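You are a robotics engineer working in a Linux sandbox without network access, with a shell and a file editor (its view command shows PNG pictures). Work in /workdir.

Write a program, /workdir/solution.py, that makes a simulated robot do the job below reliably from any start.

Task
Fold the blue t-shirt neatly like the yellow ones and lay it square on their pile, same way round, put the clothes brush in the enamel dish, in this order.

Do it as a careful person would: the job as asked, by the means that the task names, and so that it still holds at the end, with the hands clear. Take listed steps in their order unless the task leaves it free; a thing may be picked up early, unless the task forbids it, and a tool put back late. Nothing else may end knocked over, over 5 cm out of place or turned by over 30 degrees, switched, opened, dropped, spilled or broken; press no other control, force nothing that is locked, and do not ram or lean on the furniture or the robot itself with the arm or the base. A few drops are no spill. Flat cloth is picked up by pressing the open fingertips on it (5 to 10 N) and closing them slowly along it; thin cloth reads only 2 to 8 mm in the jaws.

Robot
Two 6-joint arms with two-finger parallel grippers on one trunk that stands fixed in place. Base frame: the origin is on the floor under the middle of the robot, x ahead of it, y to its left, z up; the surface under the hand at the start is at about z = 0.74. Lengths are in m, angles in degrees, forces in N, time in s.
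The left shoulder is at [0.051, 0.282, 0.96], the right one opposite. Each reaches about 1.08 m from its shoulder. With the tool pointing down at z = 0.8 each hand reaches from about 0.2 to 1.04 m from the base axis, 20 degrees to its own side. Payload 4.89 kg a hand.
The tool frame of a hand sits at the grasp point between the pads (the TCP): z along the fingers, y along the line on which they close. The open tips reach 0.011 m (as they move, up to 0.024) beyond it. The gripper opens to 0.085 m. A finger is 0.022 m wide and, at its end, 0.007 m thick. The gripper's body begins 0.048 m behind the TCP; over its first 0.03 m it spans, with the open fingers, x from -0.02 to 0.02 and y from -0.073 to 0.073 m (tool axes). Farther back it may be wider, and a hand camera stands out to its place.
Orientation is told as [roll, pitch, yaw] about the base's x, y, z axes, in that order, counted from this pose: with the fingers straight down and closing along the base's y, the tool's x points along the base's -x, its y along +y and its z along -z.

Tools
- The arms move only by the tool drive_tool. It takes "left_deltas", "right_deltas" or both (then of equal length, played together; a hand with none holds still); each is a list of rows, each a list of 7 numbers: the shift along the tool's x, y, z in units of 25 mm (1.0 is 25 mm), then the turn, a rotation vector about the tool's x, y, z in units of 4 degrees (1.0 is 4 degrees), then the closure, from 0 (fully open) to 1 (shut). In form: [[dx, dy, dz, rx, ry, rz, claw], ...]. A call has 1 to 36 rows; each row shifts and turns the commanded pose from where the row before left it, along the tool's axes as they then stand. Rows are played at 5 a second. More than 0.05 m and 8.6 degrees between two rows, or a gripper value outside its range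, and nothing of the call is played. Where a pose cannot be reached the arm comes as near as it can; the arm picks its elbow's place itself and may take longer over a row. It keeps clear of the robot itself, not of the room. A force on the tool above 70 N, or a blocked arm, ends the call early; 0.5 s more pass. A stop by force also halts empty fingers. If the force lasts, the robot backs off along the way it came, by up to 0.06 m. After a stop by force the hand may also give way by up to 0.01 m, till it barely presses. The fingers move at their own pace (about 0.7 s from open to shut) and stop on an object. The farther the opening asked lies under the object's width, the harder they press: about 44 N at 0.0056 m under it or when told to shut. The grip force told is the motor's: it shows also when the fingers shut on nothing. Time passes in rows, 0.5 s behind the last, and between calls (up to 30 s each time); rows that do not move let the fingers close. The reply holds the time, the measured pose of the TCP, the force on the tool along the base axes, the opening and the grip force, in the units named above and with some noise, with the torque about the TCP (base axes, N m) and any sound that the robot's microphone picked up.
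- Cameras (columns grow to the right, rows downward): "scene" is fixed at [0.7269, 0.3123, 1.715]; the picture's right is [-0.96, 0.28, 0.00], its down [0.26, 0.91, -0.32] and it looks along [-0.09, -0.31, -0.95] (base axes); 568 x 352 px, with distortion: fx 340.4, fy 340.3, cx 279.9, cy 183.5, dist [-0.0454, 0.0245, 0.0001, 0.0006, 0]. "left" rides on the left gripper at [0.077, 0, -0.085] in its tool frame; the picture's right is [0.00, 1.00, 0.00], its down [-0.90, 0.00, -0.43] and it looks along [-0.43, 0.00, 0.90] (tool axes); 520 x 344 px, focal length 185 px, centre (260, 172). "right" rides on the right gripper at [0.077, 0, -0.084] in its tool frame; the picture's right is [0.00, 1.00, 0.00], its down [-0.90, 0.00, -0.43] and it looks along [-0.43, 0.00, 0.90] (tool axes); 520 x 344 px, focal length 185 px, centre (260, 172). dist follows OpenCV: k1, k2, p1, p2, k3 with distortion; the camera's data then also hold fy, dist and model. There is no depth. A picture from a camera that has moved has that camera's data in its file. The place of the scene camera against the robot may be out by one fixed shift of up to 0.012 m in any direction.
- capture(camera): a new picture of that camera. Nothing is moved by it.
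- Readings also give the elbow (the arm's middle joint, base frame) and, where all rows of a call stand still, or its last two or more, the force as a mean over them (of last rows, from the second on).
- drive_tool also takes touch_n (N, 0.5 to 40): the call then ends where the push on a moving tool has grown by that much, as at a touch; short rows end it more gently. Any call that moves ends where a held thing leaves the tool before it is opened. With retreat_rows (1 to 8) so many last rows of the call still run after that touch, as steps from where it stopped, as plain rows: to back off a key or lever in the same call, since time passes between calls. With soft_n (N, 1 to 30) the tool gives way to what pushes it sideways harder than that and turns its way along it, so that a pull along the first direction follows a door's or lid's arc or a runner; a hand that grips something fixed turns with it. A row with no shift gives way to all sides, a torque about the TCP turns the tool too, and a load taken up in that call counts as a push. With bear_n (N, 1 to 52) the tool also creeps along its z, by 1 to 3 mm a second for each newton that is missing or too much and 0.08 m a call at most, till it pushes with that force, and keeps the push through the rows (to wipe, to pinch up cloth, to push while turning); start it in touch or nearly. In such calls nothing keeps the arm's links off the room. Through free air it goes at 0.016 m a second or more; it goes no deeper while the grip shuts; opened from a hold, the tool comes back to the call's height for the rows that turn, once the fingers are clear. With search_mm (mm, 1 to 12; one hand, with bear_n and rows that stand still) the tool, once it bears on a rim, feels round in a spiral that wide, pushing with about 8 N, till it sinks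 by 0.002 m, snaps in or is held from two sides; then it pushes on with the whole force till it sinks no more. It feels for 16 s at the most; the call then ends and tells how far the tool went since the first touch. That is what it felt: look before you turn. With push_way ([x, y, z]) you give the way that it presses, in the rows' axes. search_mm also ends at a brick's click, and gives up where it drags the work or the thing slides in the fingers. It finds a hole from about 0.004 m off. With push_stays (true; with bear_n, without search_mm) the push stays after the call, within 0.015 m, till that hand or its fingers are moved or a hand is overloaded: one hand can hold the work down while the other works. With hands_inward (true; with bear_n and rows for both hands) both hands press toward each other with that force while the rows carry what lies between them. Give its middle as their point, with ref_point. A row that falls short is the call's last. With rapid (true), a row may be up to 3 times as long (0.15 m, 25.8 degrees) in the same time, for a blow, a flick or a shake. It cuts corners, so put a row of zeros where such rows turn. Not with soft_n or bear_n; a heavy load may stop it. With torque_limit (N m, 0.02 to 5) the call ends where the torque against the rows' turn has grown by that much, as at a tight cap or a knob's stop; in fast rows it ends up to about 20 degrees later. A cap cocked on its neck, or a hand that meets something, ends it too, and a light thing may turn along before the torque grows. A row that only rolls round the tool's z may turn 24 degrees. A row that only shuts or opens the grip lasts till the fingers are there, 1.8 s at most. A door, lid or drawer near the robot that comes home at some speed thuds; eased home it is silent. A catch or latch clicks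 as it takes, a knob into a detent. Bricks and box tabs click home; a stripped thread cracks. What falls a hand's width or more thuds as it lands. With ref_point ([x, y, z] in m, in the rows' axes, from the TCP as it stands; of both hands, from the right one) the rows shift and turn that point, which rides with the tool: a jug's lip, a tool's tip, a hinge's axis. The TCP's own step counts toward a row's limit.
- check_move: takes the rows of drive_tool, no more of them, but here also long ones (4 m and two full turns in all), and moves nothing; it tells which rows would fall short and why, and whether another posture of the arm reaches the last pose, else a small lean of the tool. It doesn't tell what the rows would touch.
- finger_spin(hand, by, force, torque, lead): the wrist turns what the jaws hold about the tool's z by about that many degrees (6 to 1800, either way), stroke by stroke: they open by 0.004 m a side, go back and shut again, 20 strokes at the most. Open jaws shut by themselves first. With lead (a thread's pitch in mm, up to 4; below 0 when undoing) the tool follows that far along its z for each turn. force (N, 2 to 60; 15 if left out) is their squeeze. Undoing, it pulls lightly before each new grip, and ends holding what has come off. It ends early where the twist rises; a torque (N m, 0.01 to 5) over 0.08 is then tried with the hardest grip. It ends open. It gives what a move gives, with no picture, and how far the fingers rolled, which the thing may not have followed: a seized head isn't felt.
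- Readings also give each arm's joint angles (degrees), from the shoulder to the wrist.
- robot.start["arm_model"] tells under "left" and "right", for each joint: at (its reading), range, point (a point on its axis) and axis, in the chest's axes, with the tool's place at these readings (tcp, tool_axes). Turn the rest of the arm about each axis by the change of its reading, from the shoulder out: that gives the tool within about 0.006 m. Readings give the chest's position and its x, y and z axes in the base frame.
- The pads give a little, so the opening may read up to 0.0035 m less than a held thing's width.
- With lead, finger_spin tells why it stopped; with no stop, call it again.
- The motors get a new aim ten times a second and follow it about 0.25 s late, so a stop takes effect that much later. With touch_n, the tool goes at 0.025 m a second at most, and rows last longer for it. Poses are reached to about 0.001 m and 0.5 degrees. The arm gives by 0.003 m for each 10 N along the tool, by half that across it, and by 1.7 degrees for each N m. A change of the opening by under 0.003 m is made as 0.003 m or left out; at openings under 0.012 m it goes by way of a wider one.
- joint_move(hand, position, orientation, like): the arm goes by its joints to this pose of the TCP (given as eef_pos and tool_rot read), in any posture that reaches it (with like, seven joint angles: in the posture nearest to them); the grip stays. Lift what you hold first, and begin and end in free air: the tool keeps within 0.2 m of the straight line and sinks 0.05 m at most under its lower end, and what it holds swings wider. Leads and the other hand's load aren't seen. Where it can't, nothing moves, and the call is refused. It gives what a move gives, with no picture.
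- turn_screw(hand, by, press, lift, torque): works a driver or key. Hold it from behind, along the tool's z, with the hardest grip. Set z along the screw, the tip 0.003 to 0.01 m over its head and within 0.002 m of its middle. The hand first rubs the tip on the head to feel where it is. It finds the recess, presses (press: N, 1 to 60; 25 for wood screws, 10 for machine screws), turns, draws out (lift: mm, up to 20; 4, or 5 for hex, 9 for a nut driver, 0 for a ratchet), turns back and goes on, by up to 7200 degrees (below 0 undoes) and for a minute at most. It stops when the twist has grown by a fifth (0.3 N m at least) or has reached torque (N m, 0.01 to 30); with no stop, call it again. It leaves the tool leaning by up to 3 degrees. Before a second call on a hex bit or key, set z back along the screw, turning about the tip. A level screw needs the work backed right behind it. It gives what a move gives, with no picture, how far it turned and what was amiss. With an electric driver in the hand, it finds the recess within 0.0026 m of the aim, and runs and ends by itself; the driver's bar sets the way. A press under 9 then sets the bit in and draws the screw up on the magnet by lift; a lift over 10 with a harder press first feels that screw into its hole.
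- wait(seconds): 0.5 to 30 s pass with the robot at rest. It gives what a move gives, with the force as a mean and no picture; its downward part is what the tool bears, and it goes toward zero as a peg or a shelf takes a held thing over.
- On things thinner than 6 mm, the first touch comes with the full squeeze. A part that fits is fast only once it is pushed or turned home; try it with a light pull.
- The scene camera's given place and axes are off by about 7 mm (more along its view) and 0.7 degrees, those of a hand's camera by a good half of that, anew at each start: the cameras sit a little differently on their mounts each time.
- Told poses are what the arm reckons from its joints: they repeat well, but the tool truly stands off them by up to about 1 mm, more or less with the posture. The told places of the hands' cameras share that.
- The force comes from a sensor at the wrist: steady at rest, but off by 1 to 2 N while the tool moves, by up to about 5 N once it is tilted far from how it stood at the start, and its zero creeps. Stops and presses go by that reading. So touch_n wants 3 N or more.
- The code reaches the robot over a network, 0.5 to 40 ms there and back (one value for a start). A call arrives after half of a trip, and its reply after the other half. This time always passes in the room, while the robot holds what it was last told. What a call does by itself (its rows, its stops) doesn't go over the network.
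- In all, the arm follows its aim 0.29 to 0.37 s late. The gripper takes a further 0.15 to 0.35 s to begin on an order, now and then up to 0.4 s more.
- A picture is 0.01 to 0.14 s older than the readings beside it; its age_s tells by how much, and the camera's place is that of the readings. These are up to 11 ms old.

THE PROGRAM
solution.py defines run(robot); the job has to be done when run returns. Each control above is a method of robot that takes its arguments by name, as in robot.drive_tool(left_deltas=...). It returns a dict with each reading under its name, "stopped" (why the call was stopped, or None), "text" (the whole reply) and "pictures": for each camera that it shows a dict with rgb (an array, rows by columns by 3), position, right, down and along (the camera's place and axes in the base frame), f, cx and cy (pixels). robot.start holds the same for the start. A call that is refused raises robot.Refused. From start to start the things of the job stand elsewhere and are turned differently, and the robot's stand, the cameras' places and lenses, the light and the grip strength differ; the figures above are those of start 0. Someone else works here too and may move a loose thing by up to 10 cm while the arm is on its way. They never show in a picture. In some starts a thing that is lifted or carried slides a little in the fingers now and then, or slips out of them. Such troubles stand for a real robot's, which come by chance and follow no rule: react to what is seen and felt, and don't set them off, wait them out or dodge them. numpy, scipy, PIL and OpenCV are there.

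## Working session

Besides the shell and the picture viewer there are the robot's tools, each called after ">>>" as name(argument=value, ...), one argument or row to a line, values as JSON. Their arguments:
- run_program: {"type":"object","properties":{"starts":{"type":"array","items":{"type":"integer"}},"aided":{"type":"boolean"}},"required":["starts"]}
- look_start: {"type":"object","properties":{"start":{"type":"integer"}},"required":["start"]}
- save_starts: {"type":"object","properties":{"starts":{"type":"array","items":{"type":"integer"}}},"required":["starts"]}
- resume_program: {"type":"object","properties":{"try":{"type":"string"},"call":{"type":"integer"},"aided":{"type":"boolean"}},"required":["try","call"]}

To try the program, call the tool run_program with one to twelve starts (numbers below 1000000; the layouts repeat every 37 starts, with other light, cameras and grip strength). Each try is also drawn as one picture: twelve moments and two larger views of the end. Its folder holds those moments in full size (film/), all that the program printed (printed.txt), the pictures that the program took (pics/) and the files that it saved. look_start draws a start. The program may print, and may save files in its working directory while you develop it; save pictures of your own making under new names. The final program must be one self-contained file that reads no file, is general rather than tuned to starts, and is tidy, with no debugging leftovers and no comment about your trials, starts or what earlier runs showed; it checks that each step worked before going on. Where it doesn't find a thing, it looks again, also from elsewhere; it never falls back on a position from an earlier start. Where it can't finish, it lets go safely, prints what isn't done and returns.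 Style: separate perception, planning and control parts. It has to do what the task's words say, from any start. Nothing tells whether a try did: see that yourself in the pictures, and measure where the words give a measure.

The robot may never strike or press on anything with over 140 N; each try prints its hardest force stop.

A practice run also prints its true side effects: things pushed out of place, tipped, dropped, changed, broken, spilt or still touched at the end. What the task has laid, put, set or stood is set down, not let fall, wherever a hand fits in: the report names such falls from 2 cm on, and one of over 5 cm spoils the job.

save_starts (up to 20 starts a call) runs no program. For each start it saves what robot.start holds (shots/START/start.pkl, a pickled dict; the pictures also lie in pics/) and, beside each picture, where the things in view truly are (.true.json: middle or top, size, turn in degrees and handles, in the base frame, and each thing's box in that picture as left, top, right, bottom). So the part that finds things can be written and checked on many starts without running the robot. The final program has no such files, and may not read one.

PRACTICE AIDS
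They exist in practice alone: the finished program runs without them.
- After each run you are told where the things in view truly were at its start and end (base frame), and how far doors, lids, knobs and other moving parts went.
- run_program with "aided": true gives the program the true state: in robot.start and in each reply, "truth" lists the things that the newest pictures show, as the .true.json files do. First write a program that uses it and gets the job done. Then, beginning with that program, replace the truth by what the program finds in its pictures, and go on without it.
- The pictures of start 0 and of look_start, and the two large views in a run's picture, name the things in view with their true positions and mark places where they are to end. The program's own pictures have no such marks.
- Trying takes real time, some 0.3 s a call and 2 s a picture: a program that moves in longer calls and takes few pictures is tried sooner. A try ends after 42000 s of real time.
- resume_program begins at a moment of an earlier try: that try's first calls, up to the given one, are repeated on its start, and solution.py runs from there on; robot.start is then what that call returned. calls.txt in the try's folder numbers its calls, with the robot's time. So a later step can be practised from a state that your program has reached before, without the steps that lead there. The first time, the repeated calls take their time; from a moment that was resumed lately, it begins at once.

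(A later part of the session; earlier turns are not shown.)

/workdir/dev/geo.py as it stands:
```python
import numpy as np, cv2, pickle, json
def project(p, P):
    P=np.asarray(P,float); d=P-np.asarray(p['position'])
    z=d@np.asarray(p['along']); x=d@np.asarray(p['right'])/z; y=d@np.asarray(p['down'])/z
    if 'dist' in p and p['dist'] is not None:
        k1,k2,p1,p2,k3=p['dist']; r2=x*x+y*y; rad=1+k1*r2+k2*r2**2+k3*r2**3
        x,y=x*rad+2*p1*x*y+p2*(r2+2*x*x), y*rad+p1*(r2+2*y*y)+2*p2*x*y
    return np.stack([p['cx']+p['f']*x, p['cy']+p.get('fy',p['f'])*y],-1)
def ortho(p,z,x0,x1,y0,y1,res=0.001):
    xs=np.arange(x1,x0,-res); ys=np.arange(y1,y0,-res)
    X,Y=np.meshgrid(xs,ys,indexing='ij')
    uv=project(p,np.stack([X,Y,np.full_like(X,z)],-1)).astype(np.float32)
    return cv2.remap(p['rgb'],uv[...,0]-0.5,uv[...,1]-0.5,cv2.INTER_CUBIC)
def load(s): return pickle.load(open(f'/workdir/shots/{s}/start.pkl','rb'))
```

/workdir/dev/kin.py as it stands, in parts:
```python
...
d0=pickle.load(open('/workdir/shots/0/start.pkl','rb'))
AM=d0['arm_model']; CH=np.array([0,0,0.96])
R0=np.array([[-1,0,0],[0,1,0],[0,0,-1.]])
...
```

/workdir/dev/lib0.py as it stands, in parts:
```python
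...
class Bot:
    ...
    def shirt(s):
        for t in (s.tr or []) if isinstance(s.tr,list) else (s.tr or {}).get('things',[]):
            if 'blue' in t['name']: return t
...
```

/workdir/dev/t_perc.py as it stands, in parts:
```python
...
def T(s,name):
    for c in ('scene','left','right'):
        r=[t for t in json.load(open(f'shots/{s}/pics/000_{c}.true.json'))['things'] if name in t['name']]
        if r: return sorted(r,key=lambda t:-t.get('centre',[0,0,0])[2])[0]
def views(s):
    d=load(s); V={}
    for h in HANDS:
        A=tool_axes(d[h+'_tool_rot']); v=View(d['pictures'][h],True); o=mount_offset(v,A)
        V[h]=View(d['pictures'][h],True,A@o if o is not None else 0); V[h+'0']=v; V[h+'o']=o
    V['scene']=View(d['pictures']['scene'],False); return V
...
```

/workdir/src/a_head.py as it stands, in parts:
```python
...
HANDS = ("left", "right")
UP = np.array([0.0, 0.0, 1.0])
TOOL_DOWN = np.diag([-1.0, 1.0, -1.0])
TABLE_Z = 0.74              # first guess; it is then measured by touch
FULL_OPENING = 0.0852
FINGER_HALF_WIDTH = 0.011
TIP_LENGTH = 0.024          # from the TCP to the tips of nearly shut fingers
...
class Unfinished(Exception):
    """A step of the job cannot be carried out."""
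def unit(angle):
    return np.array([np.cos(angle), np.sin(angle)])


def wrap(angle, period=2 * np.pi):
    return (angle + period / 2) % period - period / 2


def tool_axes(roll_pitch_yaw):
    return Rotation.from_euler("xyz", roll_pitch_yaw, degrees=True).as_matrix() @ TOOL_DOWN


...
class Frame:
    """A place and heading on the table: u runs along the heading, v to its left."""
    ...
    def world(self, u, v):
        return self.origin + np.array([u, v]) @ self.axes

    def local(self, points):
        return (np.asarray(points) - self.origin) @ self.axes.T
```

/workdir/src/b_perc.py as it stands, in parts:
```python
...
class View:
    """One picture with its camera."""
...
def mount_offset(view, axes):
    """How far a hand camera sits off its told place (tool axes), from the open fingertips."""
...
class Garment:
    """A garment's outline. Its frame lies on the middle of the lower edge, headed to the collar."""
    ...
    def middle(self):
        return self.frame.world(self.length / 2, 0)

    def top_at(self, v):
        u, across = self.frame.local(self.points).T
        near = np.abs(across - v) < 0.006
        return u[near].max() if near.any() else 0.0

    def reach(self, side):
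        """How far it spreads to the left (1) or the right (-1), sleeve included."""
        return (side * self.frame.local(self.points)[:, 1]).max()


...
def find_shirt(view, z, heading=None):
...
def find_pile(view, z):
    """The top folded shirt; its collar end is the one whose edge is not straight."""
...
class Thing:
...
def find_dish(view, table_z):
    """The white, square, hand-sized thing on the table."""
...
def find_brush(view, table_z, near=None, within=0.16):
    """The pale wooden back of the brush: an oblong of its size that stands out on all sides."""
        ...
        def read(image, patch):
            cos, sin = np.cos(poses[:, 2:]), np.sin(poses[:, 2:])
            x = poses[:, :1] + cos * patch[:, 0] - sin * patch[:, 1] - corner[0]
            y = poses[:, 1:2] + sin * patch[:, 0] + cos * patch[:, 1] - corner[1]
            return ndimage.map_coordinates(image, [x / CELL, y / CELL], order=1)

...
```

```bash
cd /workdir; cat > src/c_plan.py <<'E'
# ------------------------------------------------------------------------------ planning

PINCH_OPENING = 0.045
PINCH_FORCE = 9.0
CLOTH = 0.002               # height of pressed cloth over what it lies on
FOLD_FALL = 0.016           # how far past the fingertips a pinched fold falls when let go
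SIZE_ALLOWANCE = 0.008      # the rounded edges of a folded shirt that don't show from above
LOOK_HEIGHT = 0.37


@dataclass
class Pose:
    position: np.ndarray
    axes: np.ndarray

    @property
    def tip(self):
        """The middle of the fingertips, at the height of their lowest corner."""
        low = FINGER_HALF_WIDTH * abs(self.axes[2, 0])
        return self.position + TIP_LENGTH * self.axes[:, 2] - low * UP

    @staticmethod
    def at_tip(place, z, axes):
        return Pose(np.append(place, z) - Pose(np.zeros(3), axes).tip, axes)

    def shifted(self, shift):
        return Pose(self.position + shift, self.axes)


def hand_axes(yaw, *leans):
    """Fingers down, turned by yaw, then swung in turn by each (toward heading, degrees)."""
    axes = Rotation.from_rotvec(yaw * UP).as_matrix() @ TOOL_DOWN
    for toward, degrees in leans:
        hinge = np.append(unit(toward - np.pi / 2), 0)
        axes = Rotation.from_rotvec(np.radians(degrees) * hinge).as_matrix() @ axes
    return axes


class Reach:
    """Tells from the arm's model whether a pose leaves the elbow comfortably bent."""

    def __init__(self, model, chest):
        points, axes = np.array(model["point"]), np.array(model["axis"])
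        in_plane = points - np.outer(points @ axes[1], axes[1])
        self.shoulder = points[0] + chest
        self.span = 0.985 * (np.linalg.norm(in_plane[3] - in_plane[1])
                             + np.linalg.norm(in_plane[4] - in_plane[3]))
        self.side_step = (points[5] - points[0]) @ axes[1]
        self.wrist = abs((points[6] - points[5]) @ axes[5])
        self.hand = abs((np.array(model["tcp"]) - points[5]) @ axes[6])

    def spare(self, pose):
        wrist = pose.position - self.hand * pose.axes[:, 2] - self.shoulder
        bearing = (np.arctan2(wrist[1], wrist[0])
                   - np.arcsin(np.clip(self.side_step / np.hypot(*wrist[:2]), -1, 1)))
        normal = np.append(unit(bearing + np.pi / 2), 0)
        link = np.cross(pose.axes[:, 2], normal)
        forearm_end = wrist - self.side_step * normal - self.wrist * link / np.linalg.norm(link)
        return self.span - np.linalg.norm(forearm_end)

    def first_within(self, paths):
        """The first of these paths that is in reach all along; else the one that comes nearest."""
        spares = [min(self.spare(pose) for pose in path) for path in paths]
        best = next((i for i, spare in enumerate(spares) if spare >= 0), int(np.argmax(spares)))
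        if spares[best] < -0.012:
            raise Unfinished("a place is out of the arm's reach")
        return paths[best]

    def look_pose(self, place, z):
        """A pose from which the hand's camera has the place in the clear part of its picture."""
        outward = np.arctan2(*(place - self.shoulder[:2])[::-1])
        paths = [[Pose(np.append(place - back * unit(outward), z), hand_axes(0.0, (outward, lean)))]
                 for back, lean in ((0, 0), (0.03, 0), (0.06, 0), (0.09, 5), (0.12, 10), (0.2, 15))]
        return self.first_within(paths)[0]


@dataclass
class Fold:
    """For each hand: where it presses, where its pinch ends, and its ways up and down again."""
    press: dict
    pinched: dict
    lift: dict
    lay: dict

    @staticmethod
    def of(paths, lift_steps):
        return Fold({hand: path[0] for hand, path in paths.items()},
                    {hand: path[1] for hand, path in paths.items()},
                    {hand: path[2:2 + lift_steps] for hand, path in paths.items()},
                    {hand: path[2 + lift_steps:] for hand, path in paths.items()})


def plan_side_fold(reach, shirt, side, line, drag, table_z):
    """Tuck under what lies beyond v = line; drag pulls the whole shirt on toward that side."""
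    lift = abs(side * shirt.reach(side) - line) - PINCH_OPENING / 2 + 0.008
    gather = PINCH_OPENING / 2
    inward_and_up = [(0, 0), (gather, 0),
                     (gather + 0.005, 0.02), (gather + 0.35 * lift, 0.52 * lift),
                     (gather + 0.85 * lift, lift),
                     (gather + 0.75 * lift, 0.8 * lift), (gather + 0.25 * lift - drag / 2, 0.3 * lift),
                     (gather - drag, 0.012)]
    heading = shirt.frame.heading
    ends = {"left": shirt.top_at(line) - 0.03, "right": 0.02}
    paths = {}
    for hand, u in ends.items():
        paths[hand] = reach[hand].first_within([
            [Pose.at_tip(shirt.frame.world(u, line - side * inward), table_z + CLOTH + up,
                         hand_axes(heading, (heading, lean))) for inward, up in inward_and_up]
            for lean in range(0, 41, 5)])
    return Fold.of(paths, 3)


def plan_half_fold(reach, strip, pile, table_z, pile_z):
    """Lift the strip by the line across its middle, carry it hanging, lay it out on the pile."""
    half_span = strip.width / 2 - 0.025
    shoulder = min(strip.top_at(half_span), strip.top_at(-half_span))
    line = min(strip.length - pile.length - SIZE_ALLOWANCE, shoulder / 2 + 0.004)
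    gather = PINCH_OPENING / 2
    hang = strip.length - line - gather
    clear = pile_z + hang + 0.02
    floor = table_z + CLOTH
    end = FOLD_FALL - SIZE_ALLOWANCE / 2
    # frame, u, height, share of the hand's pitch toward the collar
    stations = [(strip.frame, line, floor, 0), (strip.frame, line + gather, floor, 0),
                (strip.frame, line + gather + 0.005, floor + 0.02, 0),
                (strip.frame, line + gather + 0.03, floor + 0.12, 0.4),
                (strip.frame, line + gather + 0.03, clear, 1),
                (pile.frame, end + hang + 0.015, clear, 1),
                (pile.frame, end + 0.5 * hang, pile_z + 0.5 * hang, 1),
                (pile.frame, end, pile_z + 0.018, 1)]

    def path(side, lean, pitch):
        return [Pose.at_tip(frame.world(u, side * half_span), z,
                            hand_axes(frame.heading - side * np.pi / 2,
                                      (frame.heading - side * np.pi / 2, lean),
                                      (frame.heading, share * pitch)))
                for frame, u, z, share in stations]

    return Fold.of({hand: reach[hand].first_within([path(side, lean, LAY_PITCH)
                                                    for lean in range(10, 41, 5)])
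                    for hand, side in zip(HANDS, (1, -1))}, 4)


LAY_PITCH = 30


def plan_brush_grip(reach, places, z):
    """Poses of one hand that hold the brush level at each of these frames, and just over them."""
    def path(lean):
        poses = []
        for frame in places:
            yaw = wrap(frame.heading, np.pi)
            pose = Pose.at_tip(frame.origin, z, hand_axes(yaw, (yaw, lean)))
            poses += [pose, pose.shifted(0.06 * UP)]
        return poses

    return reach.first_within([path(lean) for lean in range(0, 41, 5)])


E
cat > src/d_ctrl.py <<'E'
# ------------------------------------------------------------------------------- control

FREE_STEP = 0.045           # metres a row
CARRY_STEP = 0.025
TURN_STEP = np.radians(8.0)
GIVE = 0.0003               # metres that the arm yields along the tool for each newton
CLOTH_IN_JAWS = 0.0015


class Arms:
    """Both arms, moved through poses in the base frame."""

    def __init__(self, robot):
        self.robot = robot
        self.state = robot.start
        self.opening = {hand: self.width(hand) for hand in HANDS}

    def pose(self, hand):
        return Pose(np.array(self.state[hand + "_eef_pos"], float),
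                    tool_axes(self.state[hand + "_tool_rot"]))

    def width(self, hand):
        return self.state[hand + "_grip_width"]

    def force(self, hand):
        return np.array(self.state[hand + "_force"], float)

    def commanded(self, hand):
        """The pose that the next rows count from: under a push it lies beyond the measured one."""
        pose = self.pose(hand)
        push = -self.force(hand) @ pose.axes[:, 2]
        return pose.shifted(GIVE * push * pose.axes[:, 2]) if push > 4 else pose

    def play(self, steps, starts=None, **options):
        """Play for each hand a list of (pose, opening), a row each. Tells whether all were played."""
        count = max(len(rows) for rows in steps.values())
        for first in range(0, count, 36):
            deltas = {}
            for hand, rows in steps.items():
                last = starts[hand] if starts and not first else self.commanded(hand)
                deltas[hand + "_deltas"] = []
                for index in range(first, min(first + 36, count)):
                    pose, self.opening[hand] = rows[min(index, len(rows) - 1)]
                    shift = last.axes.T @ (pose.position - last.position) / 0.025
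                    turn = Rotation.from_matrix(last.axes.T @ pose.axes).as_rotvec(degrees=True) / 4
                    closure = np.clip(1 - self.opening[hand] / FULL_OPENING, 0, 1)
                    deltas[hand + "_deltas"].append([*map(float, (*shift, *turn, closure))])
                    last = pose
            self.state = self.robot.drive_tool(**deltas, **options)
            if self.state["stopped"]:
                return False
        return True

    def move(self, paths, step=FREE_STEP, opening=None, **options):
        """Lead the hands in step through their lists of poses."""
        last = {hand: self.commanded(hand) for hand in paths}
        steps = {hand: [] for hand in paths}
        for leg in range(max(len(path) for path in paths.values())):
            goals = {hand: path[min(leg, len(path) - 1)] for hand, path in paths.items()}
            shifts = {hand: goals[hand].position - last[hand].position for hand in paths}
            turns = {hand: Rotation.from_matrix(last[hand].axes.T @ goals[hand].axes).as_rotvec()
                     for hand in paths}
            count = int(np.ceil(max(1, *(np.linalg.norm(s) / step for s in shifts.values()),
                                    *(np.linalg.norm(t) / TURN_STEP for t in turns.values()))))
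            for hand in paths:
                for share in np.arange(1, count + 1) / count:
                    axes = last[hand].axes @ Rotation.from_rotvec(share * turns[hand]).as_matrix()
                    steps[hand].append((Pose(last[hand].position + share * shifts[hand], axes),
                                        self.opening[hand] if opening is None else opening))
            last = goals
        played = self.play(steps, **options)
        return played and all(self.is_at(hand, last[hand]) for hand in paths)

    def is_at(self, hand, pose):
        return np.linalg.norm(self.pose(hand).position - pose.position) < 0.01

    def go(self, paths, **options):
        """Move through free air; hands that hinder each other go one after the other."""
        if self.move(paths, **options):
            return
        for hand in 2 * list(paths):
            if not self.is_at(hand, paths[hand][-1]):
                self.move({hand: paths[hand][-1:]}, **options)
        if not all(self.is_at(hand, path[-1]) for hand, path in paths.items()):
            raise Unfinished("an arm did not get to its place")

    def set_opening(self, hands, opening, rows=2):
        self.play({hand: [(self.commanded(hand), opening)] * rows for hand in hands})

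    def touch_down(self, hand, depth, force=4.0):
        """Lower the hand till it meets something. Tells whether it did."""
        self.move({hand: [self.pose(hand).shifted(-depth * UP)]}, step=0.005, touch_n=force)
        return bool(self.state["stopped"])

    def pinch(self, press, pinched):
        """Press the open fingertips on the cloth and shut them slowly along it."""
        steps, starts = {}, {hand: self.pose(hand) for hand in press}
        for hand, start in starts.items():
            shift = pinched[hand].position - press[hand].position
            steps[hand] = [(start.shifted(share * shift), (1 - share) * PINCH_OPENING)
                           for share in (0, 0, 0, 0.15, 0.3, 0.45, 0.6, 0.75, 0.9, 1, 1)]
        self.play(steps, starts, bear_n=PINCH_FORCE)

    def holds_cloth(self, hand):
        return self.width(hand) >= CLOTH_IN_JAWS

    def let_go(self, hands, opening=0.025, rise=0.07):
        """Open a little and draw the fingers out along themselves, then upward."""
        self.set_opening(hands, opening)
        paths = {}
        for hand in hands:
            back = self.pose(hand).shifted(-0.03 * self.pose(hand).axes[:, 2])
            paths[hand] = [back, back.shifted(rise * UP)]
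        self.move(paths, step=0.035)


class Eyes:
    """Takes pictures, and corrects the place of each hand's camera by its fingertips."""

    def __init__(self, robot, arms):
        self.robot, self.arms = robot, arms
        self.offsets = {hand: [] for hand in HANDS}

    def view(self, camera):
        picture = self.robot.capture(camera=camera)["pictures"][camera]
        if camera not in HANDS:
            return View(picture, on_hand=False)
        axes, offsets = self.arms.pose(camera).axes, self.offsets[camera]
        if self.arms.width(camera) > FULL_OPENING - 0.001 and len(offsets) < 3:
            offset = mount_offset(View(picture, on_hand=True), axes)
            offsets += [] if offset is None else [offset]
        shift = axes @ np.median(offsets, axis=0) if offsets else 0.0
        return View(picture, on_hand=True, shift=shift)


E
cat > src/e_task.py <<'E'
# ---------------------------------------------------------------------------------- task

class Job:
    def __init__(self, robot):
        self.arms = Arms(robot)
        self.eyes = Eyes(robot, self.arms)
        chest = np.array(robot.start["chest position"])
        self.reach = {hand: Reach(robot.start["arm_model"][hand], chest) for hand in HANDS}
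        self.table_z = TABLE_Z
        self.pile_z = TABLE_Z + 0.04
        self.shirt = self.pile = None

    def note(self, tag, *things):
        pass

    def look_at_cloth(self, heading):
        self.arms.go({"left": [self.reach["left"].look_pose(self.shirt.middle - [0.02, 0], self.table_z + LOOK_HEIGHT)],
                      "right": [self.reach["right"].look_pose(self.pile.middle + [0.03, 0], self.pile_z + 0.26)]},
                     opening=FULL_OPENING)
        self.shirt = find_shirt(self.eyes.view("left"), self.table_z + 0.004, heading)
        self.pile = find_pile(self.eyes.view("right"), self.pile_z - 0.011)
        self.note("look", self.shirt, self.pile)

    def survey(self):
        scene = self.eyes.view("scene")
        self.shirt = find_shirt(scene, self.table_z)
        self.pile = find_pile(scene, self.pile_z) or find_pile(self.eyes.view("right"), self.pile_z)
        self.look_at_cloth(None)
        self.arms.go({"right": [Pose.at_tip(self.pile.middle, self.table_z + 0.08, hand_axes(0))]}, opening=0.02)
        if self.arms.touch_down("right", 0.08, 3.0):
            self.pile_z = self.arms.pose("right").tip[2]
        self.note("pile_z", self.pile_z)
        self.arms.go({"right": [self.arms.pose("right").shifted(0.1 * UP)]})

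    def take(self, fold):
        arms = self.arms
        arms.go({hand: [pose.shifted(0.08 * UP)] for hand, pose in fold.press.items()}, opening=PINCH_OPENING)
        self.note("hover")
        arms.move({hand: [pose.shifted(0.004 * UP)] for hand, pose in fold.press.items()}, step=0.04)
        arms.pinch(fold.press, fold.pinched)
        self.note("pinched")

    def carry_out(self, fold):
        arms = self.arms
        self.take(fold)
        arms.move(fold.lift, step=CARRY_STEP)
        self.note("lifted")
        arms.move(fold.lay, step=0.02)
        self.note("laid")
        arms.let_go(HANDS)

    def fold_sides(self):
        width = self.pile.width + SIZE_ALLOWANCE
        drag = np.clip(self.shirt.middle[1] - 0.15, 0.005, 0.06)
        self.carry_out(plan_side_fold(self.reach, self.shirt, -1, -width / 2 - 0.003, drag, self.table_z))
        self.look_at_cloth(self.shirt.frame.heading)
        line = width + 0.003 - self.shirt.width / 2
        self.carry_out(plan_side_fold(self.reach, self.shirt, 1, line, 0.0, self.table_z))
        self.look_at_cloth(self.shirt.frame.heading)

    def lay_on_pile(self):
        self.carry_out(plan_half_fold(self.reach, self.shirt, self.pile, self.table_z, self.pile_z))
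        self.arms.go({"left": [self.reach["left"].look_pose(np.array([0.68, self.shirt.middle[1] + 0.25]), self.table_z + 0.33)],
                      "right": [self.reach["right"].look_pose(self.pile.middle + [0.03, 0], self.pile_z + 0.26)]},
                     opening=FULL_OPENING)
        view = self.eyes.view("right")
        self.packet = find_shirt(view, self.pile_z + 0.012, self.pile.frame.heading)
        self.dish = find_dish(view, self.table_z)
        self.note("packet", self.packet, self.dish)

    def carry_brush(self, hand, brush, goal):
        arms = self.arms
        grip, over_grip, put, over_put = plan_brush_grip(self.reach[hand], [brush.frame, goal], self.table_z + 0.007)
        arms.go({hand: [over_grip]}, opening=FULL_OPENING)
        self.note("overbrush", find_brush(self.eyes.view(hand), self.table_z, brush.frame.origin))
        arms.move({hand: [grip.shifted(0.004 * UP)]}, opening=0.07)
        arms.set_opening([hand], 0.0, 3)
        arms.move({hand: [over_grip, over_put]})
        self.note("overput")
        arms.move({hand: [put.shifted(0.014 * UP)]})
        arms.touch_down(hand, 0.025)
        arms.let_go([hand], opening=0.055)

    def put_brush_away(self):
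        brush = find_brush(self.eyes.view("left"), self.table_z)
        self.note("brush", brush)
        spot = Frame(self.shirt.frame.world(0.13, 0), 0.0)
        self.carry_brush("left", brush, spot)
        watch = Pose(np.append(self.dish.frame.origin + [-0.12, 0.33], self.table_z + 0.22), hand_axes(-np.pi / 2, (-np.pi / 2, 10)))
        self.arms.go({"left": [self.reach["left"].look_pose(np.array([0.62, spot.origin[1] + 0.33]), self.table_z + 0.3)],
                      "right": [self.reach["right"].look_pose(spot.origin, self.table_z + 0.2)]}, opening=FULL_OPENING)
        brush = find_brush(self.eyes.view("right"), self.table_z)
        self.note("brush", brush)
        self.carry_brush("right", brush, Frame(self.dish.frame.origin, wrap(self.dish.frame.heading, np.pi / 2)))
        self.arms.go({"right": [self.reach["right"].look_pose(self.pile.middle + [0.08, 0], self.pile_z + 0.26)]}, opening=FULL_OPENING)
        self.note("end")


def run(robot):
    job = Job(robot)
    job.survey()
    job.fold_sides()
    job.lay_on_pile()
    job.put_brush_away()
E
cat > dev/t_plan.py <<'E'
from t_perc import *
exec(open('src/c_plan.py').read())
d=load(0); reach={h:Reach(d['arm_model'][h],np.array([0,0,.96])) for h in HANDS}
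print({h:vars(r) for h,r in reach.items()})
g0=find_shirt(views(14)['scene'],0.743); L=g0.frame.local(g0.points)
lean=lambda p:int(round(np.degrees(np.arccos(-p.axes[2,2]))))
def desc(f): return ' '.join(f"{h[0]}{lean(f.press[h])}/{min(reach[h].spare(p) for p in [f.press[h]]+f.lift[h]+f.lay[h])*1e3:.0f}" for h in HANDS)
def G(o,w,keep=lambda L:L[:,0]>-1): F=Frame(np.array(o),0.); return Garment(F,L[keep(L)]+o,w,0.445,0,True)
for s in range(37):
    t=T(s,'blue'); hem=np.mean(t['own_corners'][:2],0)[:2]; tp=T(s,'yellow'); a=np.radians(tp['yaw']+90)
    pile=Garment(Frame(np.array(tp['centre'][:2])-0.11*unit(a),a),None,0.177,0.217,0,True)
    drag=np.clip(hem[1]-0.15,0.005,0.06); h2=hem-[0,drag]
    o=[]
    for fn in (lambda:plan_side_fold(reach,G(hem,.333),-1,-.096,drag,.74),lambda:plan_side_fold(reach,G(h2,.333),1,.096,0,.74),lambda:plan_half_fold(reach,G(h2,.185,lambda L:abs(L[:,1])<.093),pile,.74,.782)):
        try: o.append(desc(fn()))
        except Unfinished as e: o.append('FAIL')
    print(s,hem*100,tp['centre'][:2],tp['yaw']+90,' | '.join(o))
E
python3 dev/t_plan.py
```

```text
{'left': {'shoulder': array([0.1, 0.4, 1. ]), 'span': np.float64(0.8046948812043113), 'side_step': np.float64(-0.13402217999999996), 'wrist': np.float64(0.09997368000000001), 'hand': np.float64(0.24204215999999998)}, 'right': {'shoulder': array([ 0.1, -0.4,  1. ]), 'span': np.float64(0.8047650240360587), 'side_step': np.float64(0.13401419999999997), 'wrist': np.float64(0.10006364999999999), 'hand': np.float64(0.24204282)}}
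0 [54.5  9. ] [0.655, -0.301] 2.0 l20/11 r0/134 | l20/14 r0/129 | l10/29 r10/82
1 [54.5 14. ] [0.662, -0.265] 6.0 l15/16 r0/97 | l15/14 r0/90 | l10/54 r10/57
2 [54.5 24.1] [0.659, -0.123] -5.0 l10/20 r0/19 | l10/7 r0/53 | l10/130 r10/33
3 [54.5 24.1] [0.671, -0.134] 1.0 l10/20 r0/19 | l10/7 r0/53 | l10/123 r10/33
4 [59.5 14. ] [0.712, -0.203] 0.0 l25/4 r0/65 | l25/8 r0/58 | l10/50 r10/14
5 [54.5  9. ] [0.669, -0.281] 1.0 l20/11 r0/134 | l20/14 r0/129 | l10/32 r10/82
6 [54.5  9. ] [0.658, -0.235] -5.0 l20/11 r0/134 | l20/14 r0/129 | l10/63 r10/82
7 [54.5 14. ] [0.671, -0.23] 4.0 l15/16 r0/97 | l15/14 r0/90 | l10/69 r10/57
8 [54.5 14. ] [0.661, -0.239] 1.0 l15/16 r0/97 | l15/14 r0/90 | l10/66 r10/57
9 [54.5 14. ] [0.664, -0.226] 6.0 l15/16 r0/97 | l15/14 r0/90 | l10/79 r10/57
10 [54.5 14. ] [0.667, -0.25] -6.0 l15/16 r0/97 | l15/14 r0/90 | l10/45 r10/57
11 [54.5 14. ] [0.666, -0.218] 8.0 l15/16 r0/97 | l15/14 r0/90 | l10/85 r10/57
12 [54.5  9. ] [0.649, -0.225] 3.0 l20/11 r0/134 | l20/14 r0/129 | l10/86 r10/82
13 [54.5 19.1] [0.658, -0.185] -4.0 l10/9 r0/59 | l15/19 r0/78 | l10/96 r10/50
14 [54.5  9. ] [0.655, -0.31] 5.0 l20/11 r0/134 | l20/14 r0/129 | l10/27 r10/82
15 [54.5 14. ] [0.665, -0.216] -1.0 l15/16 r0/97 | l15/14 r0/90 | l10/75 r10/57
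16 [54.5 14. ] [0.661, -0.233] 9.0 l15/16 r0/97 | l15/14 r0/90 | l10/80 r10/57
17 [54.5 19.1] [0.665, -0.217] 9.0 l10/9 r0/59 | l15/19 r0/78 | l10/87 r10/50
18 [54.5  9. ] [0.665, -0.252] 3.0 l20/11 r0/134 | l20/14 r0/129 | l10/57 r10/82
19 [59.5 14. ] [0.71, -0.225] 5.0 l25/4 r0/65 | l25/8 r0/58 | l10/45 r10/14
20 [54.5  9. ] [0.66, -0.278] -1.0 l20/11 r0/134 | l20/14 r0/129 | l10/38 r10/82
21 [54.5 14. ] [0.662, -0.209] 0.0 l15/16 r0/97 | l15/14 r0/90 | l10/83 r10/57
22 [54.5  9. ] [0.669, -0.242] 2.0 l20/11 r0/134 | l20/14 r0/129 | l10/60 r10/82
23 [54.5  9. ] [0.664, -0.268] -1.0 l20/11 r0/134 | l20/14 r0/129 | l10/42 r10/82
24 [59.5 14. ] [0.709, -0.266] 1.0 l25/4 r0/65 | l25/8 r0/58 | l10/14 r10/14
25 [54.5 24.1] [0.662, -0.111] 2.0 l10/20 r0/19 | l10/7 r0/53 | l10/144 r10/33
26 [59.5 14. ] [0.712, -0.24] 3.0 l25/4 r0/65 | l25/8 r0/58 | l10/31 r10/14
27 [54.5 14. ] [0.663, -0.217] 1.0 l15/16 r0/97 | l15/14 r0/90 | l10/79 r10/57
28 [54.5 14. ] [0.655, -0.222] -1.0 l15/16 r0/97 | l15/14 r0/90 | l10/79 r10/57
29 [54.5 24.1] [0.66, -0.096] 1.0 l10/20 r0/19 | l10/7 r0/53 | l10/153 r10/33
30 [54.5 14. ] [0.655, -0.195] 2.0 l15/16 r0/97 | l15/14 r0/90 | l10/100 r10/57
31 [54.5 14. ] [0.665, -0.259] -7.0 l15/16 r0/97 | l15/14 r0/90 | l10/39 r10/57
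32 [54.5 14. ] [0.661, -0.219] 0.0 l15/16 r0/97 | l15/14 r0/90 | l10/78 r10/57
33 [54.5 14. ] [0.67, -0.196] 1.0 l15/16 r0/97 | l15/14 r0/90 | l10/87 r10/57
34 [59.5 14. ] [0.707, -0.217] 1.0 l25/4 r0/65 | l25/8 r0/58 | l10/46 r10/14
35 [54.5 19.1] [0.664, -0.177] 4.0 l10/9 r0/59 | l15/19 r0/78 | l10/107 r10/50
36 [54.5  9. ] [0.667, -0.272] 0.0 l20/11 r0/134 | l20/14 r0/129 | l10/39 r10/82
```

```bash
cd /workdir
cat > dev/harness.py <<'E'


# ---- dev harness
import time as _t, sys as _s, traceback as _tb
_LOG=[]
def _log(*a):
    with open('log.txt','a') as f: print(*a,file=f)
def _fmt(x):
    if isinstance(x,Garment): return f"G(o={x.frame.origin.round(4)} hd={np.degrees(wrap(x.frame.heading)):.1f} w={x.width:.4f} l={x.length:.4f} tp={x.taper:.3f} L={x.reach(1):.3f} R={x.reach(-1):.3f} whole={x.whole})"
    if isinstance(x,Thing): return f"T(o={x.frame.origin.round(4)} hd={np.degrees(wrap(x.frame.heading)):.1f} {x.whole})"
    return str(x)
class _Spy:
    def __init__(s,r): s._r=r; s.start=r.start; s.Refused=r.Refused; s.t0=_t.time(); s.n=0; s.truth=None
    def __getattr__(s,k):
        def call(**kw):
            L=getattr(s._r,k)(**kw); s.n+=1
            if L.get('truth'): s.truth=L['truth']
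            if k!='capture' and 'clock' in L:
                n=max([len(v) for a,v in kw.items() if a.endswith('deltas')] or [0])
                extra=[l for l in L['text'].split('\n') if not l.startswith(('left_','right_','chest','clock','left joints','right joints'))]
                _log(f"#{s.n} {k} n={n} {[a[0] if a.endswith('deltas') else (a,v) for a,v in kw.items()]} t={L['clock']} rt={_t.time()-s.t0:.0f}",*[f"{h[0]}{L[h+'_eef_pos']} F{L[h+'_force']} w{L[h+'_grip_width']} g{L[h+'_grasp_force']}" for h in HANDS],*(['!!']+extra if extra else []))
            return L
        return call
def _note(self,tag,*things):
    r=self.arms.robot
    for c in _SHOTS.get(tag,()): r.capture(camera=c)
    _log('==',tag,f'(call {r.n})',*map(_fmt,things))
    t=r.truth; t=(t if isinstance(t,list) else t['things']) if t else []
    for x in t:
        if 'blue' in x['name'] and (tag in _SHOTS or tag in('look','packet')): _log('   truth',{k:v for k,v in x.items() if k in('own_corners','top_z','neck','corners')})
_SHOTS={'lifted':('left','right','scene'),'laid':('left','right'),'pinched':('left','right'),'end':('right','scene'),'overput':('left','right','scene'),'hover':('left','right'),'packet':('left','scene')}
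Job.note=_note
_run=run
def run(robot):
    V=_VAR.get(robot.start['left_eef_pos'][0],{}); globals().update(V); _log(V)
    try: _run(_Spy(robot))
    except Exception: _log(_tb.format_exc()); print(_tb.format_exc()[-300:])
E
cat > build.sh <<'E'
#!/bin/bash
cd /workdir
cat src/[a-e]_*.py > solution.py
if [ "$1" = dev ]; then cat dev/harness.py >> solution.py
python3 - "$2" >> solution.py <<'P'
import sys,pickle
V=eval(sys.argv[1] or '{}')
print('_VAR=',{pickle.load(open(f'shots/{s}/start.pkl','rb'))['left_eef_pos'][0]:v for s,v in V.items()})
P
fi
python3 -m py_compile solution.py && wc -l solution.py; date
E
chmod +x build.sh; ./build.sh dev "{14:dict(LAY_PITCH=15),6:dict(PINCH_OPENING=0.055),11:dict(LAY_PITCH=45),31:dict(PINCH_OPENING=0.035)}"
cat > dev/fake.py <<'E'
# kinematic stand-in that only checks the code runs: replays start pictures, follows rows
import sys,pickle,numpy as np,os
from scipy.spatial.transform import Rotation as Ro
os.makedirs('/tmp/fk',exist_ok=True); os.chdir('/tmp/fk'); open('log.txt','w')
g={'__name__':'sol'}; import types; m=types.ModuleType('sol'); sys.modules['sol']=m; exec(open('/workdir/solution.py').read(),m.__dict__)
class R:
    class Refused(Exception): pass
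    def __init__(s,n): s.start=pickle.load(open(f'/workdir/shots/{n}/start.pkl','rb')); s.st=dict(s.start)
    def capture(s,camera):
        p=dict(s.start['pictures']['scene'])
        return {**s.st,'pictures':{camera:p}}
    def check_move(s,**k): return {'text':''}
    def drive_tool(s,**k):
        st=s.st=dict(s.st); st['stopped']=None; st['text']=''; n=0
        for h in('left','right'):
            rows=k.get(h+'_deltas')
            if not rows: continue
            n=len(rows); assert n<=36
            p=np.array(st[h+'_eef_pos']); A=m.tool_axes(st[h+'_tool_rot'])
            for r in rows:
                assert np.linalg.norm(r[:3])<=2 and np.linalg.norm(r[3:6])<=2.15 and 0<=r[6]<=1,r
                p=p+A@np.array(r[:3])*.025; A=A@Ro.from_rotvec(np.array(r[3:6])*4,degrees=True).as_matrix()
                if 'touch_n' in k and p[2]<(0.806 if p[1]<0 and p[0]<0.8 else 0.771): st['stopped']='touch'; break
            st[h+'_eef_pos']=p.round(4).tolist(); st[h+'_tool_rot']=Ro.from_matrix(A@m.TOOL_DOWN).as_euler('xyz',degrees=True).round(1).tolist(); st[h+'_grip_width']=round(max(0.004,(1-r[6])*0.0852),4)
        st['clock']=round(st['clock']+0.5+0.2*n,1); return st
m.mount_offset=lambda *a:None
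_V=m.View.__init__
m.View.__init__=lambda s,p,on_hand,shift=0.0:_V(s,p,False,shift)
m.run(R(int(sys.argv[1])))
E
python3 dev/fake.py 3; cut -c1-110 /tmp/fk/log.txt | tail -32
```

```text
810 solution.py
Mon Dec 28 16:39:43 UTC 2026
 "<string>", line 808, in run
  File "<string>", line 772, in run
  File "<string>", line 762, in put_brush_away
  File "<string>", line 741, in carry_brush
  File "<string>", line 531, in plan_brush_grip
  File "<string>", line 440, in first_within
sol.Unfinished: a place is out of the arm's reach

#50 drive_tool n=11 ['l', 'r', ('bear_n', 9.0)] t=47.9 rt=0 l[0.7698, 0.3853, 0.7715] F[0.0, 0.0, 0.0] w0.004 
== pinched (call 52)
#53 drive_tool n=27 ['l', 'r'] t=53.8 rt=0 l[0.7759, 0.0119, 1.0314] F[0.0, 0.0, 0.0] w0.004 g0.0 r[0.7803, -0
== lifted (call 56)
#57 drive_tool n=16 ['l', 'r'] t=57.5 rt=0 l[0.5516, 0.0085, 0.8201] F[0.0, 0.0, 0.0] w0.004 g0.0 r[0.556, -0.
== laid (call 59)
#60 drive_tool n=2 ['l', 'r'] t=58.4 rt=0 l[0.5516, 0.0085, 0.8201] F[0.0, 0.0, 0.0] w0.025 g0.0 r[0.556, -0.2
#61 drive_tool n=3 ['l', 'r'] t=59.5 rt=0 l[0.5367, 0.0135, 0.9157] F[0.0, 0.0, 0.0] w0.025 g0.0 r[0.5413, -0.
#62 drive_tool n=13 ['l', 'r'] t=62.6 rt=0 l[0.68, 0.4918, 1.07] F[0.0, 0.0, 0.0] w0.0852 g0.0 r[0.6932, -0.13
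== packet (call 65) G(o=[0.5476 0.2611] hd=-0.8 w=0.3175 l=0.4237 tp=-0.004 L=0.247 R=0.245 whole=True) T(o=[ 
== brush (call 66) T(o=[0.6208 0.6043] hd=109.3 0.8605998754501343)
#67 drive_tool n=9 ['l'] t=64.9 rt=1 l[0.6208, 0.6043, 0.831] F[0.0, 0.0, 0.0] w0.0852 g0.0 r[0.6932, -0.1335,
== overbrush (call 68) T(o=[0.6208 0.6043] hd=109.3 0.8605998754501343)
#69 drive_tool n=2 ['l'] t=65.8 rt=1 l[0.6208, 0.6043, 0.775] F[0.0, 0.0, 0.0] w0.07 g0.0 r[0.6932, -0.1335, 1
#70 drive_tool n=3 ['l'] t=66.9 rt=1 l[0.6208, 0.6043, 0.775] F[0.0, 0.0, 0.0] w0.004 g0.0 r[0.6932, -0.1335, 
#71 drive_tool n=11 ['l'] t=69.6 rt=1 l[0.6689, 0.2428, 0.831] F[0.0, 0.0, 0.0] w0.004 g0.0 r[0.6932, -0.1335,
== overput (call 74)
#75 drive_tool n=2 ['l'] t=70.5 rt=1 l[0.6689, 0.2428, 0.785] F[0.0, 0.0, 0.0] w0.004 g0.0 r[0.6932, -0.1335, 
#76 drive_tool n=6 ['l', ('touch_n', 4.0)] t=72.2 rt=1 l[0.6689, 0.2428, 0.7683] F[0.0, 0.0, 0.0] w0.004 g0.0 
#77 drive_tool n=2 ['l'] t=73.1 rt=1 l[0.6689, 0.2428, 0.7683] F[0.0, 0.0, 0.0] w0.055 g0.0 r[0.6932, -0.1335,
#78 drive_tool n=4 ['l'] t=74.4 rt=1 l[0.6689, 0.2428, 0.8683] F[0.0, 0.0, 0.0] w0.055 g0.0 r[0.6932, -0.1335,
#79 drive_tool n=9 ['l', 'r'] t=76.7 rt=1 l[0.62, 0.5728, 1.04] F[0.0, 0.0, 0.0] w0.0852 g0.0 r[0.6486, 0.2207
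== brush (call 80) T(o=[0.6208 0.6043] hd=109.3 0.8605998754501343)
Traceback (most recent call last):
  File "<string>", line 808, in run
  File "<string>", line 772, in run
  File "<string>", line 762, in put_brush_away
  File "<string>", line 741, in carry_brush
  File "<string>", line 531, in plan_brush_grip
  File "<string>", line 440, in first_within
sol.Unfinished: a place is out of the arm's reach
```

```bash
cd /workdir && ls && cat build.sh && wc -l src/*.py dev/harness.py && cat src/a_head.py src/c_plan.py
```

```text
__pycache__
build.sh
dev
pics
runs
shots
solution.py
src
start0
view
#!/bin/bash
cd /workdir
cat src/[a-e]_*.py > solution.py
if [ "$1" = dev ]; then cat dev/harness.py >> solution.py
python3 - "$2" >> solution.py <<'P'
import sys,pickle
V=eval(sys.argv[1] or '{}')
print('_VAR=',{pickle.load(open(f'shots/{s}/start.pkl','rb'))['left_eef_pos'][0]:v for s,v in V.items()})
P
fi
python3 -m py_compile solution.py && wc -l solution.py; date
   59 src/a_head.py
  315 src/b_perc.py
  159 src/c_plan.py
  135 src/d_ctrl.py
  104 src/e_task.py
   37 dev/harness.py
  809 total
"""Fold the blue t-shirt, lay it on the pile of yellow ones, put the brush in the dish.

The shirt stays face up throughout. Both hands pinch a fold line and lift it until the flap
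hangs; laying the line down again puts the flap underneath. After both sides, the strip is
lifted by its middle, so that it hangs in half, and is laid out on the pile.
"""
from dataclasses import dataclass

import cv2
import numpy as np
from scipy import ndimage, optimize
from scipy.spatial.transform import Rotation

HANDS = ("left", "right")
UP = np.array([0.0, 0.0, 1.0])
TOOL_DOWN = np.diag([-1.0, 1.0, -1.0])

TABLE_Z = 0.74              # first guess; it is then measured by touch
FULL_OPENING = 0.0852
FINGER_HALF_WIDTH = 0.011
TIP_LENGTH = 0.024          # from the TCP to the tips of nearly shut fingers
CAMERA_MOUNT = np.array([0.078, 0.0, -0.083])
BRUSH_SIZE = np.array([0.09, 0.034, 0.03])
DISH_HEIGHT = 0.02


class Unfinished(Exception):
    """A step of the job cannot be carried out."""


def unit(angle):
    return np.array([np.cos(angle), np.sin(angle)])


def wrap(angle, period=2 * np.pi):
    return (angle + period / 2) % period - period / 2


def tool_axes(roll_pitch_yaw):
    return Rotation.from_euler("xyz", roll_pitch_yaw, degrees=True).as_matrix() @ TOOL_DOWN


@dataclass
class Frame:
    """A place and heading on the table: u runs along the heading, v to its left."""
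    origin: np.ndarray
    heading: float

    @property
    def axes(self):
        return np.array([unit(self.heading), unit(self.heading + np.pi / 2)])

    def world(self, u, v):
        return self.origin + np.array([u, v]) @ self.axes

    def local(self, points):
        return (np.asarray(points) - self.origin) @ self.axes.T


# ------------------------------------------------------------------------------ planning

PINCH_OPENING = 0.045
PINCH_FORCE = 9.0
CLOTH = 0.002               # height of pressed cloth over what it lies on
FOLD_FALL = 0.016           # how far past the fingertips a pinched fold falls when let go
SIZE_ALLOWANCE = 0.008      # the rounded edges of a folded shirt that don't show from above
LOOK_HEIGHT = 0.37


@dataclass
class Pose:
    position: np.ndarray
    axes: np.ndarray

    @property
    def tip(self):
        """The middle of the fingertips, at the height of their lowest corner."""
        low = FINGER_HALF_WIDTH * abs(self.axes[2, 0])
        return self.position + TIP_LENGTH * self.axes[:, 2] - low * UP

    @staticmethod
    def at_tip(place, z, axes):
        return Pose(np.append(place, z) - Pose(np.zeros(3), axes).tip, axes)

    def shifted(self, shift):
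        return Pose(self.position + shift, self.axes)


def hand_axes(yaw, *leans):
    """Fingers down, turned by yaw, then swung in turn by each (toward heading, degrees)."""
    axes = Rotation.from_rotvec(yaw * UP).as_matrix() @ TOOL_DOWN
    for toward, degrees in leans:
        hinge = np.append(unit(toward - np.pi / 2), 0)
        axes = Rotation.from_rotvec(np.radians(degrees) * hinge).as_matrix() @ axes
    return axes


class Reach:
    """Tells from the arm's model whether a pose leaves the elbow comfortably bent."""

    def __init__(self, model, chest):
        points, axes = np.array(model["point"]), np.array(model["axis"])
        in_plane = points - np.outer(points @ axes[1], axes[1])
        self.shoulder = points[0] + chest
        self.span = 0.985 * (np.linalg.norm(in_plane[3] - in_plane[1])
                             + np.linalg.norm(in_plane[4] - in_plane[3]))
        self.side_step = (points[5] - points[0]) @ axes[1]
        self.wrist = abs((points[6] - points[5]) @ axes[5])
        self.hand = abs((np.array(model["tcp"]) - points[5]) @ axes[6])

    def spare(self, pose):
        wrist = pose.position - self.hand * pose.axes[:, 2] - self.shoulder
        bearing = (np.arctan2(wrist[1], wrist[0])
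                   - np.arcsin(np.clip(self.side_step / np.hypot(*wrist[:2]), -1, 1)))
        normal = np.append(unit(bearing + np.pi / 2), 0)
        link = np.cross(pose.axes[:, 2], normal)
        forearm_end = wrist - self.side_step * normal - self.wrist * link / np.linalg.norm(link)
        return self.span - np.linalg.norm(forearm_end)

    def first_within(self, paths):
        """The first of these paths that is in reach all along; else the one that comes nearest."""
        spares = [min(self.spare(pose) for pose in path) for path in paths]
        best = next((i for i, spare in enumerate(spares) if spare >= 0), int(np.argmax(spares)))
        if spares[best] < -0.012:
            raise Unfinished("a place is out of the arm's reach")
        return paths[best]

    def look_pose(self, place, z):
        """A pose from which the hand's camera has the place in the clear part of its picture."""
        outward = np.arctan2(*(place - self.shoulder[:2])[::-1])
        paths = [[Pose(np.append(place - back * unit(outward), z), hand_axes(0.0, (outward, lean)))]
                 for back, lean in ((0, 0), (0.03, 0), (0.06, 0), (0.09, 5), (0.12, 10), (0.2, 15))]
        return self.first_within(paths)[0]


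@dataclass
class Fold:
    """For each hand: where it presses, where its pinch ends, and its ways up and down again."""
    press: dict
    pinched: dict
    lift: dict
    lay: dict

    @staticmethod
    def of(paths, lift_steps):
        return Fold({hand: path[0] for hand, path in paths.items()},
                    {hand: path[1] for hand, path in paths.items()},
                    {hand: path[2:2 + lift_steps] for hand, path in paths.items()},
                    {hand: path[2 + lift_steps:] for hand, path in paths.items()})


def plan_side_fold(reach, shirt, side, line, drag, table_z):
    """Tuck under what lies beyond v = line; drag pulls the whole shirt on toward that side."""
    lift = abs(side * shirt.reach(side) - line) - PINCH_OPENING / 2 + 0.008
    gather = PINCH_OPENING / 2
    inward_and_up = [(0, 0), (gather, 0),
                     (gather + 0.005, 0.02), (gather + 0.35 * lift, 0.52 * lift),
                     (gather + 0.85 * lift, lift),
                     (gather + 0.75 * lift, 0.8 * lift), (gather + 0.25 * lift - drag / 2, 0.3 * lift),
                     (gather - drag, 0.012)]
    heading = shirt.frame.heading
    ends = {"left": shirt.top_at(line) - 0.03, "right": 0.02}
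    paths = {}
    for hand, u in ends.items():
        paths[hand] = reach[hand].first_within([
            [Pose.at_tip(shirt.frame.world(u, line - side * inward), table_z + CLOTH + up,
                         hand_axes(heading, (heading, lean))) for inward, up in inward_and_up]
            for lean in range(0, 41, 5)])
    return Fold.of(paths, 3)


def plan_half_fold(reach, strip, pile, table_z, pile_z):
    """Lift the strip by the line across its middle, carry it hanging, lay it out on the pile."""
    half_span = strip.width / 2 - 0.025
    shoulder = min(strip.top_at(half_span), strip.top_at(-half_span))
    line = min(strip.length - pile.length - SIZE_ALLOWANCE, shoulder / 2 + 0.004)
    gather = PINCH_OPENING / 2
    hang = strip.length - line - gather
    clear = pile_z + hang + 0.02
    floor = table_z + CLOTH
    end = FOLD_FALL - SIZE_ALLOWANCE / 2
    # frame, u, height, share of the hand's pitch toward the collar
    stations = [(strip.frame, line, floor, 0), (strip.frame, line + gather, floor, 0),
                (strip.frame, line + gather + 0.005, floor + 0.02, 0),
                (strip.frame, line + gather + 0.03, floor + 0.12, 0.4),
                (strip.frame, line + gather + 0.03, clear, 1),
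                (pile.frame, end + hang + 0.015, clear, 1),
                (pile.frame, end + 0.5 * hang, pile_z + 0.5 * hang, 1),
                (pile.frame, end, pile_z + 0.018, 1)]

    def path(side, lean, pitch):
        return [Pose.at_tip(frame.world(u, side * half_span), z,
                            hand_axes(frame.heading - side * np.pi / 2,
                                      (frame.heading - side * np.pi / 2, lean),
                                      (frame.heading, share * pitch)))
                for frame, u, z, share in stations]

    return Fold.of({hand: reach[hand].first_within([path(side, lean, LAY_PITCH)
                                                    for lean in range(10, 41, 5)])
                    for hand, side in zip(HANDS, (1, -1))}, 4)


LAY_PITCH = 30


def plan_brush_grip(reach, places, z):
    """Poses of one hand that hold the brush level at each of these frames, and just over them."""
    def path(lean):
        poses = []
        for frame in places:
            yaw = wrap(frame.heading, np.pi)
            pose = Pose.at_tip(frame.origin, z, hand_axes(yaw, (yaw, lean)))
            poses += [pose, pose.shifted(0.06 * UP)]
        return poses

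    return reach.first_within([path(lean) for lean in range(0, 41, 5)])
```

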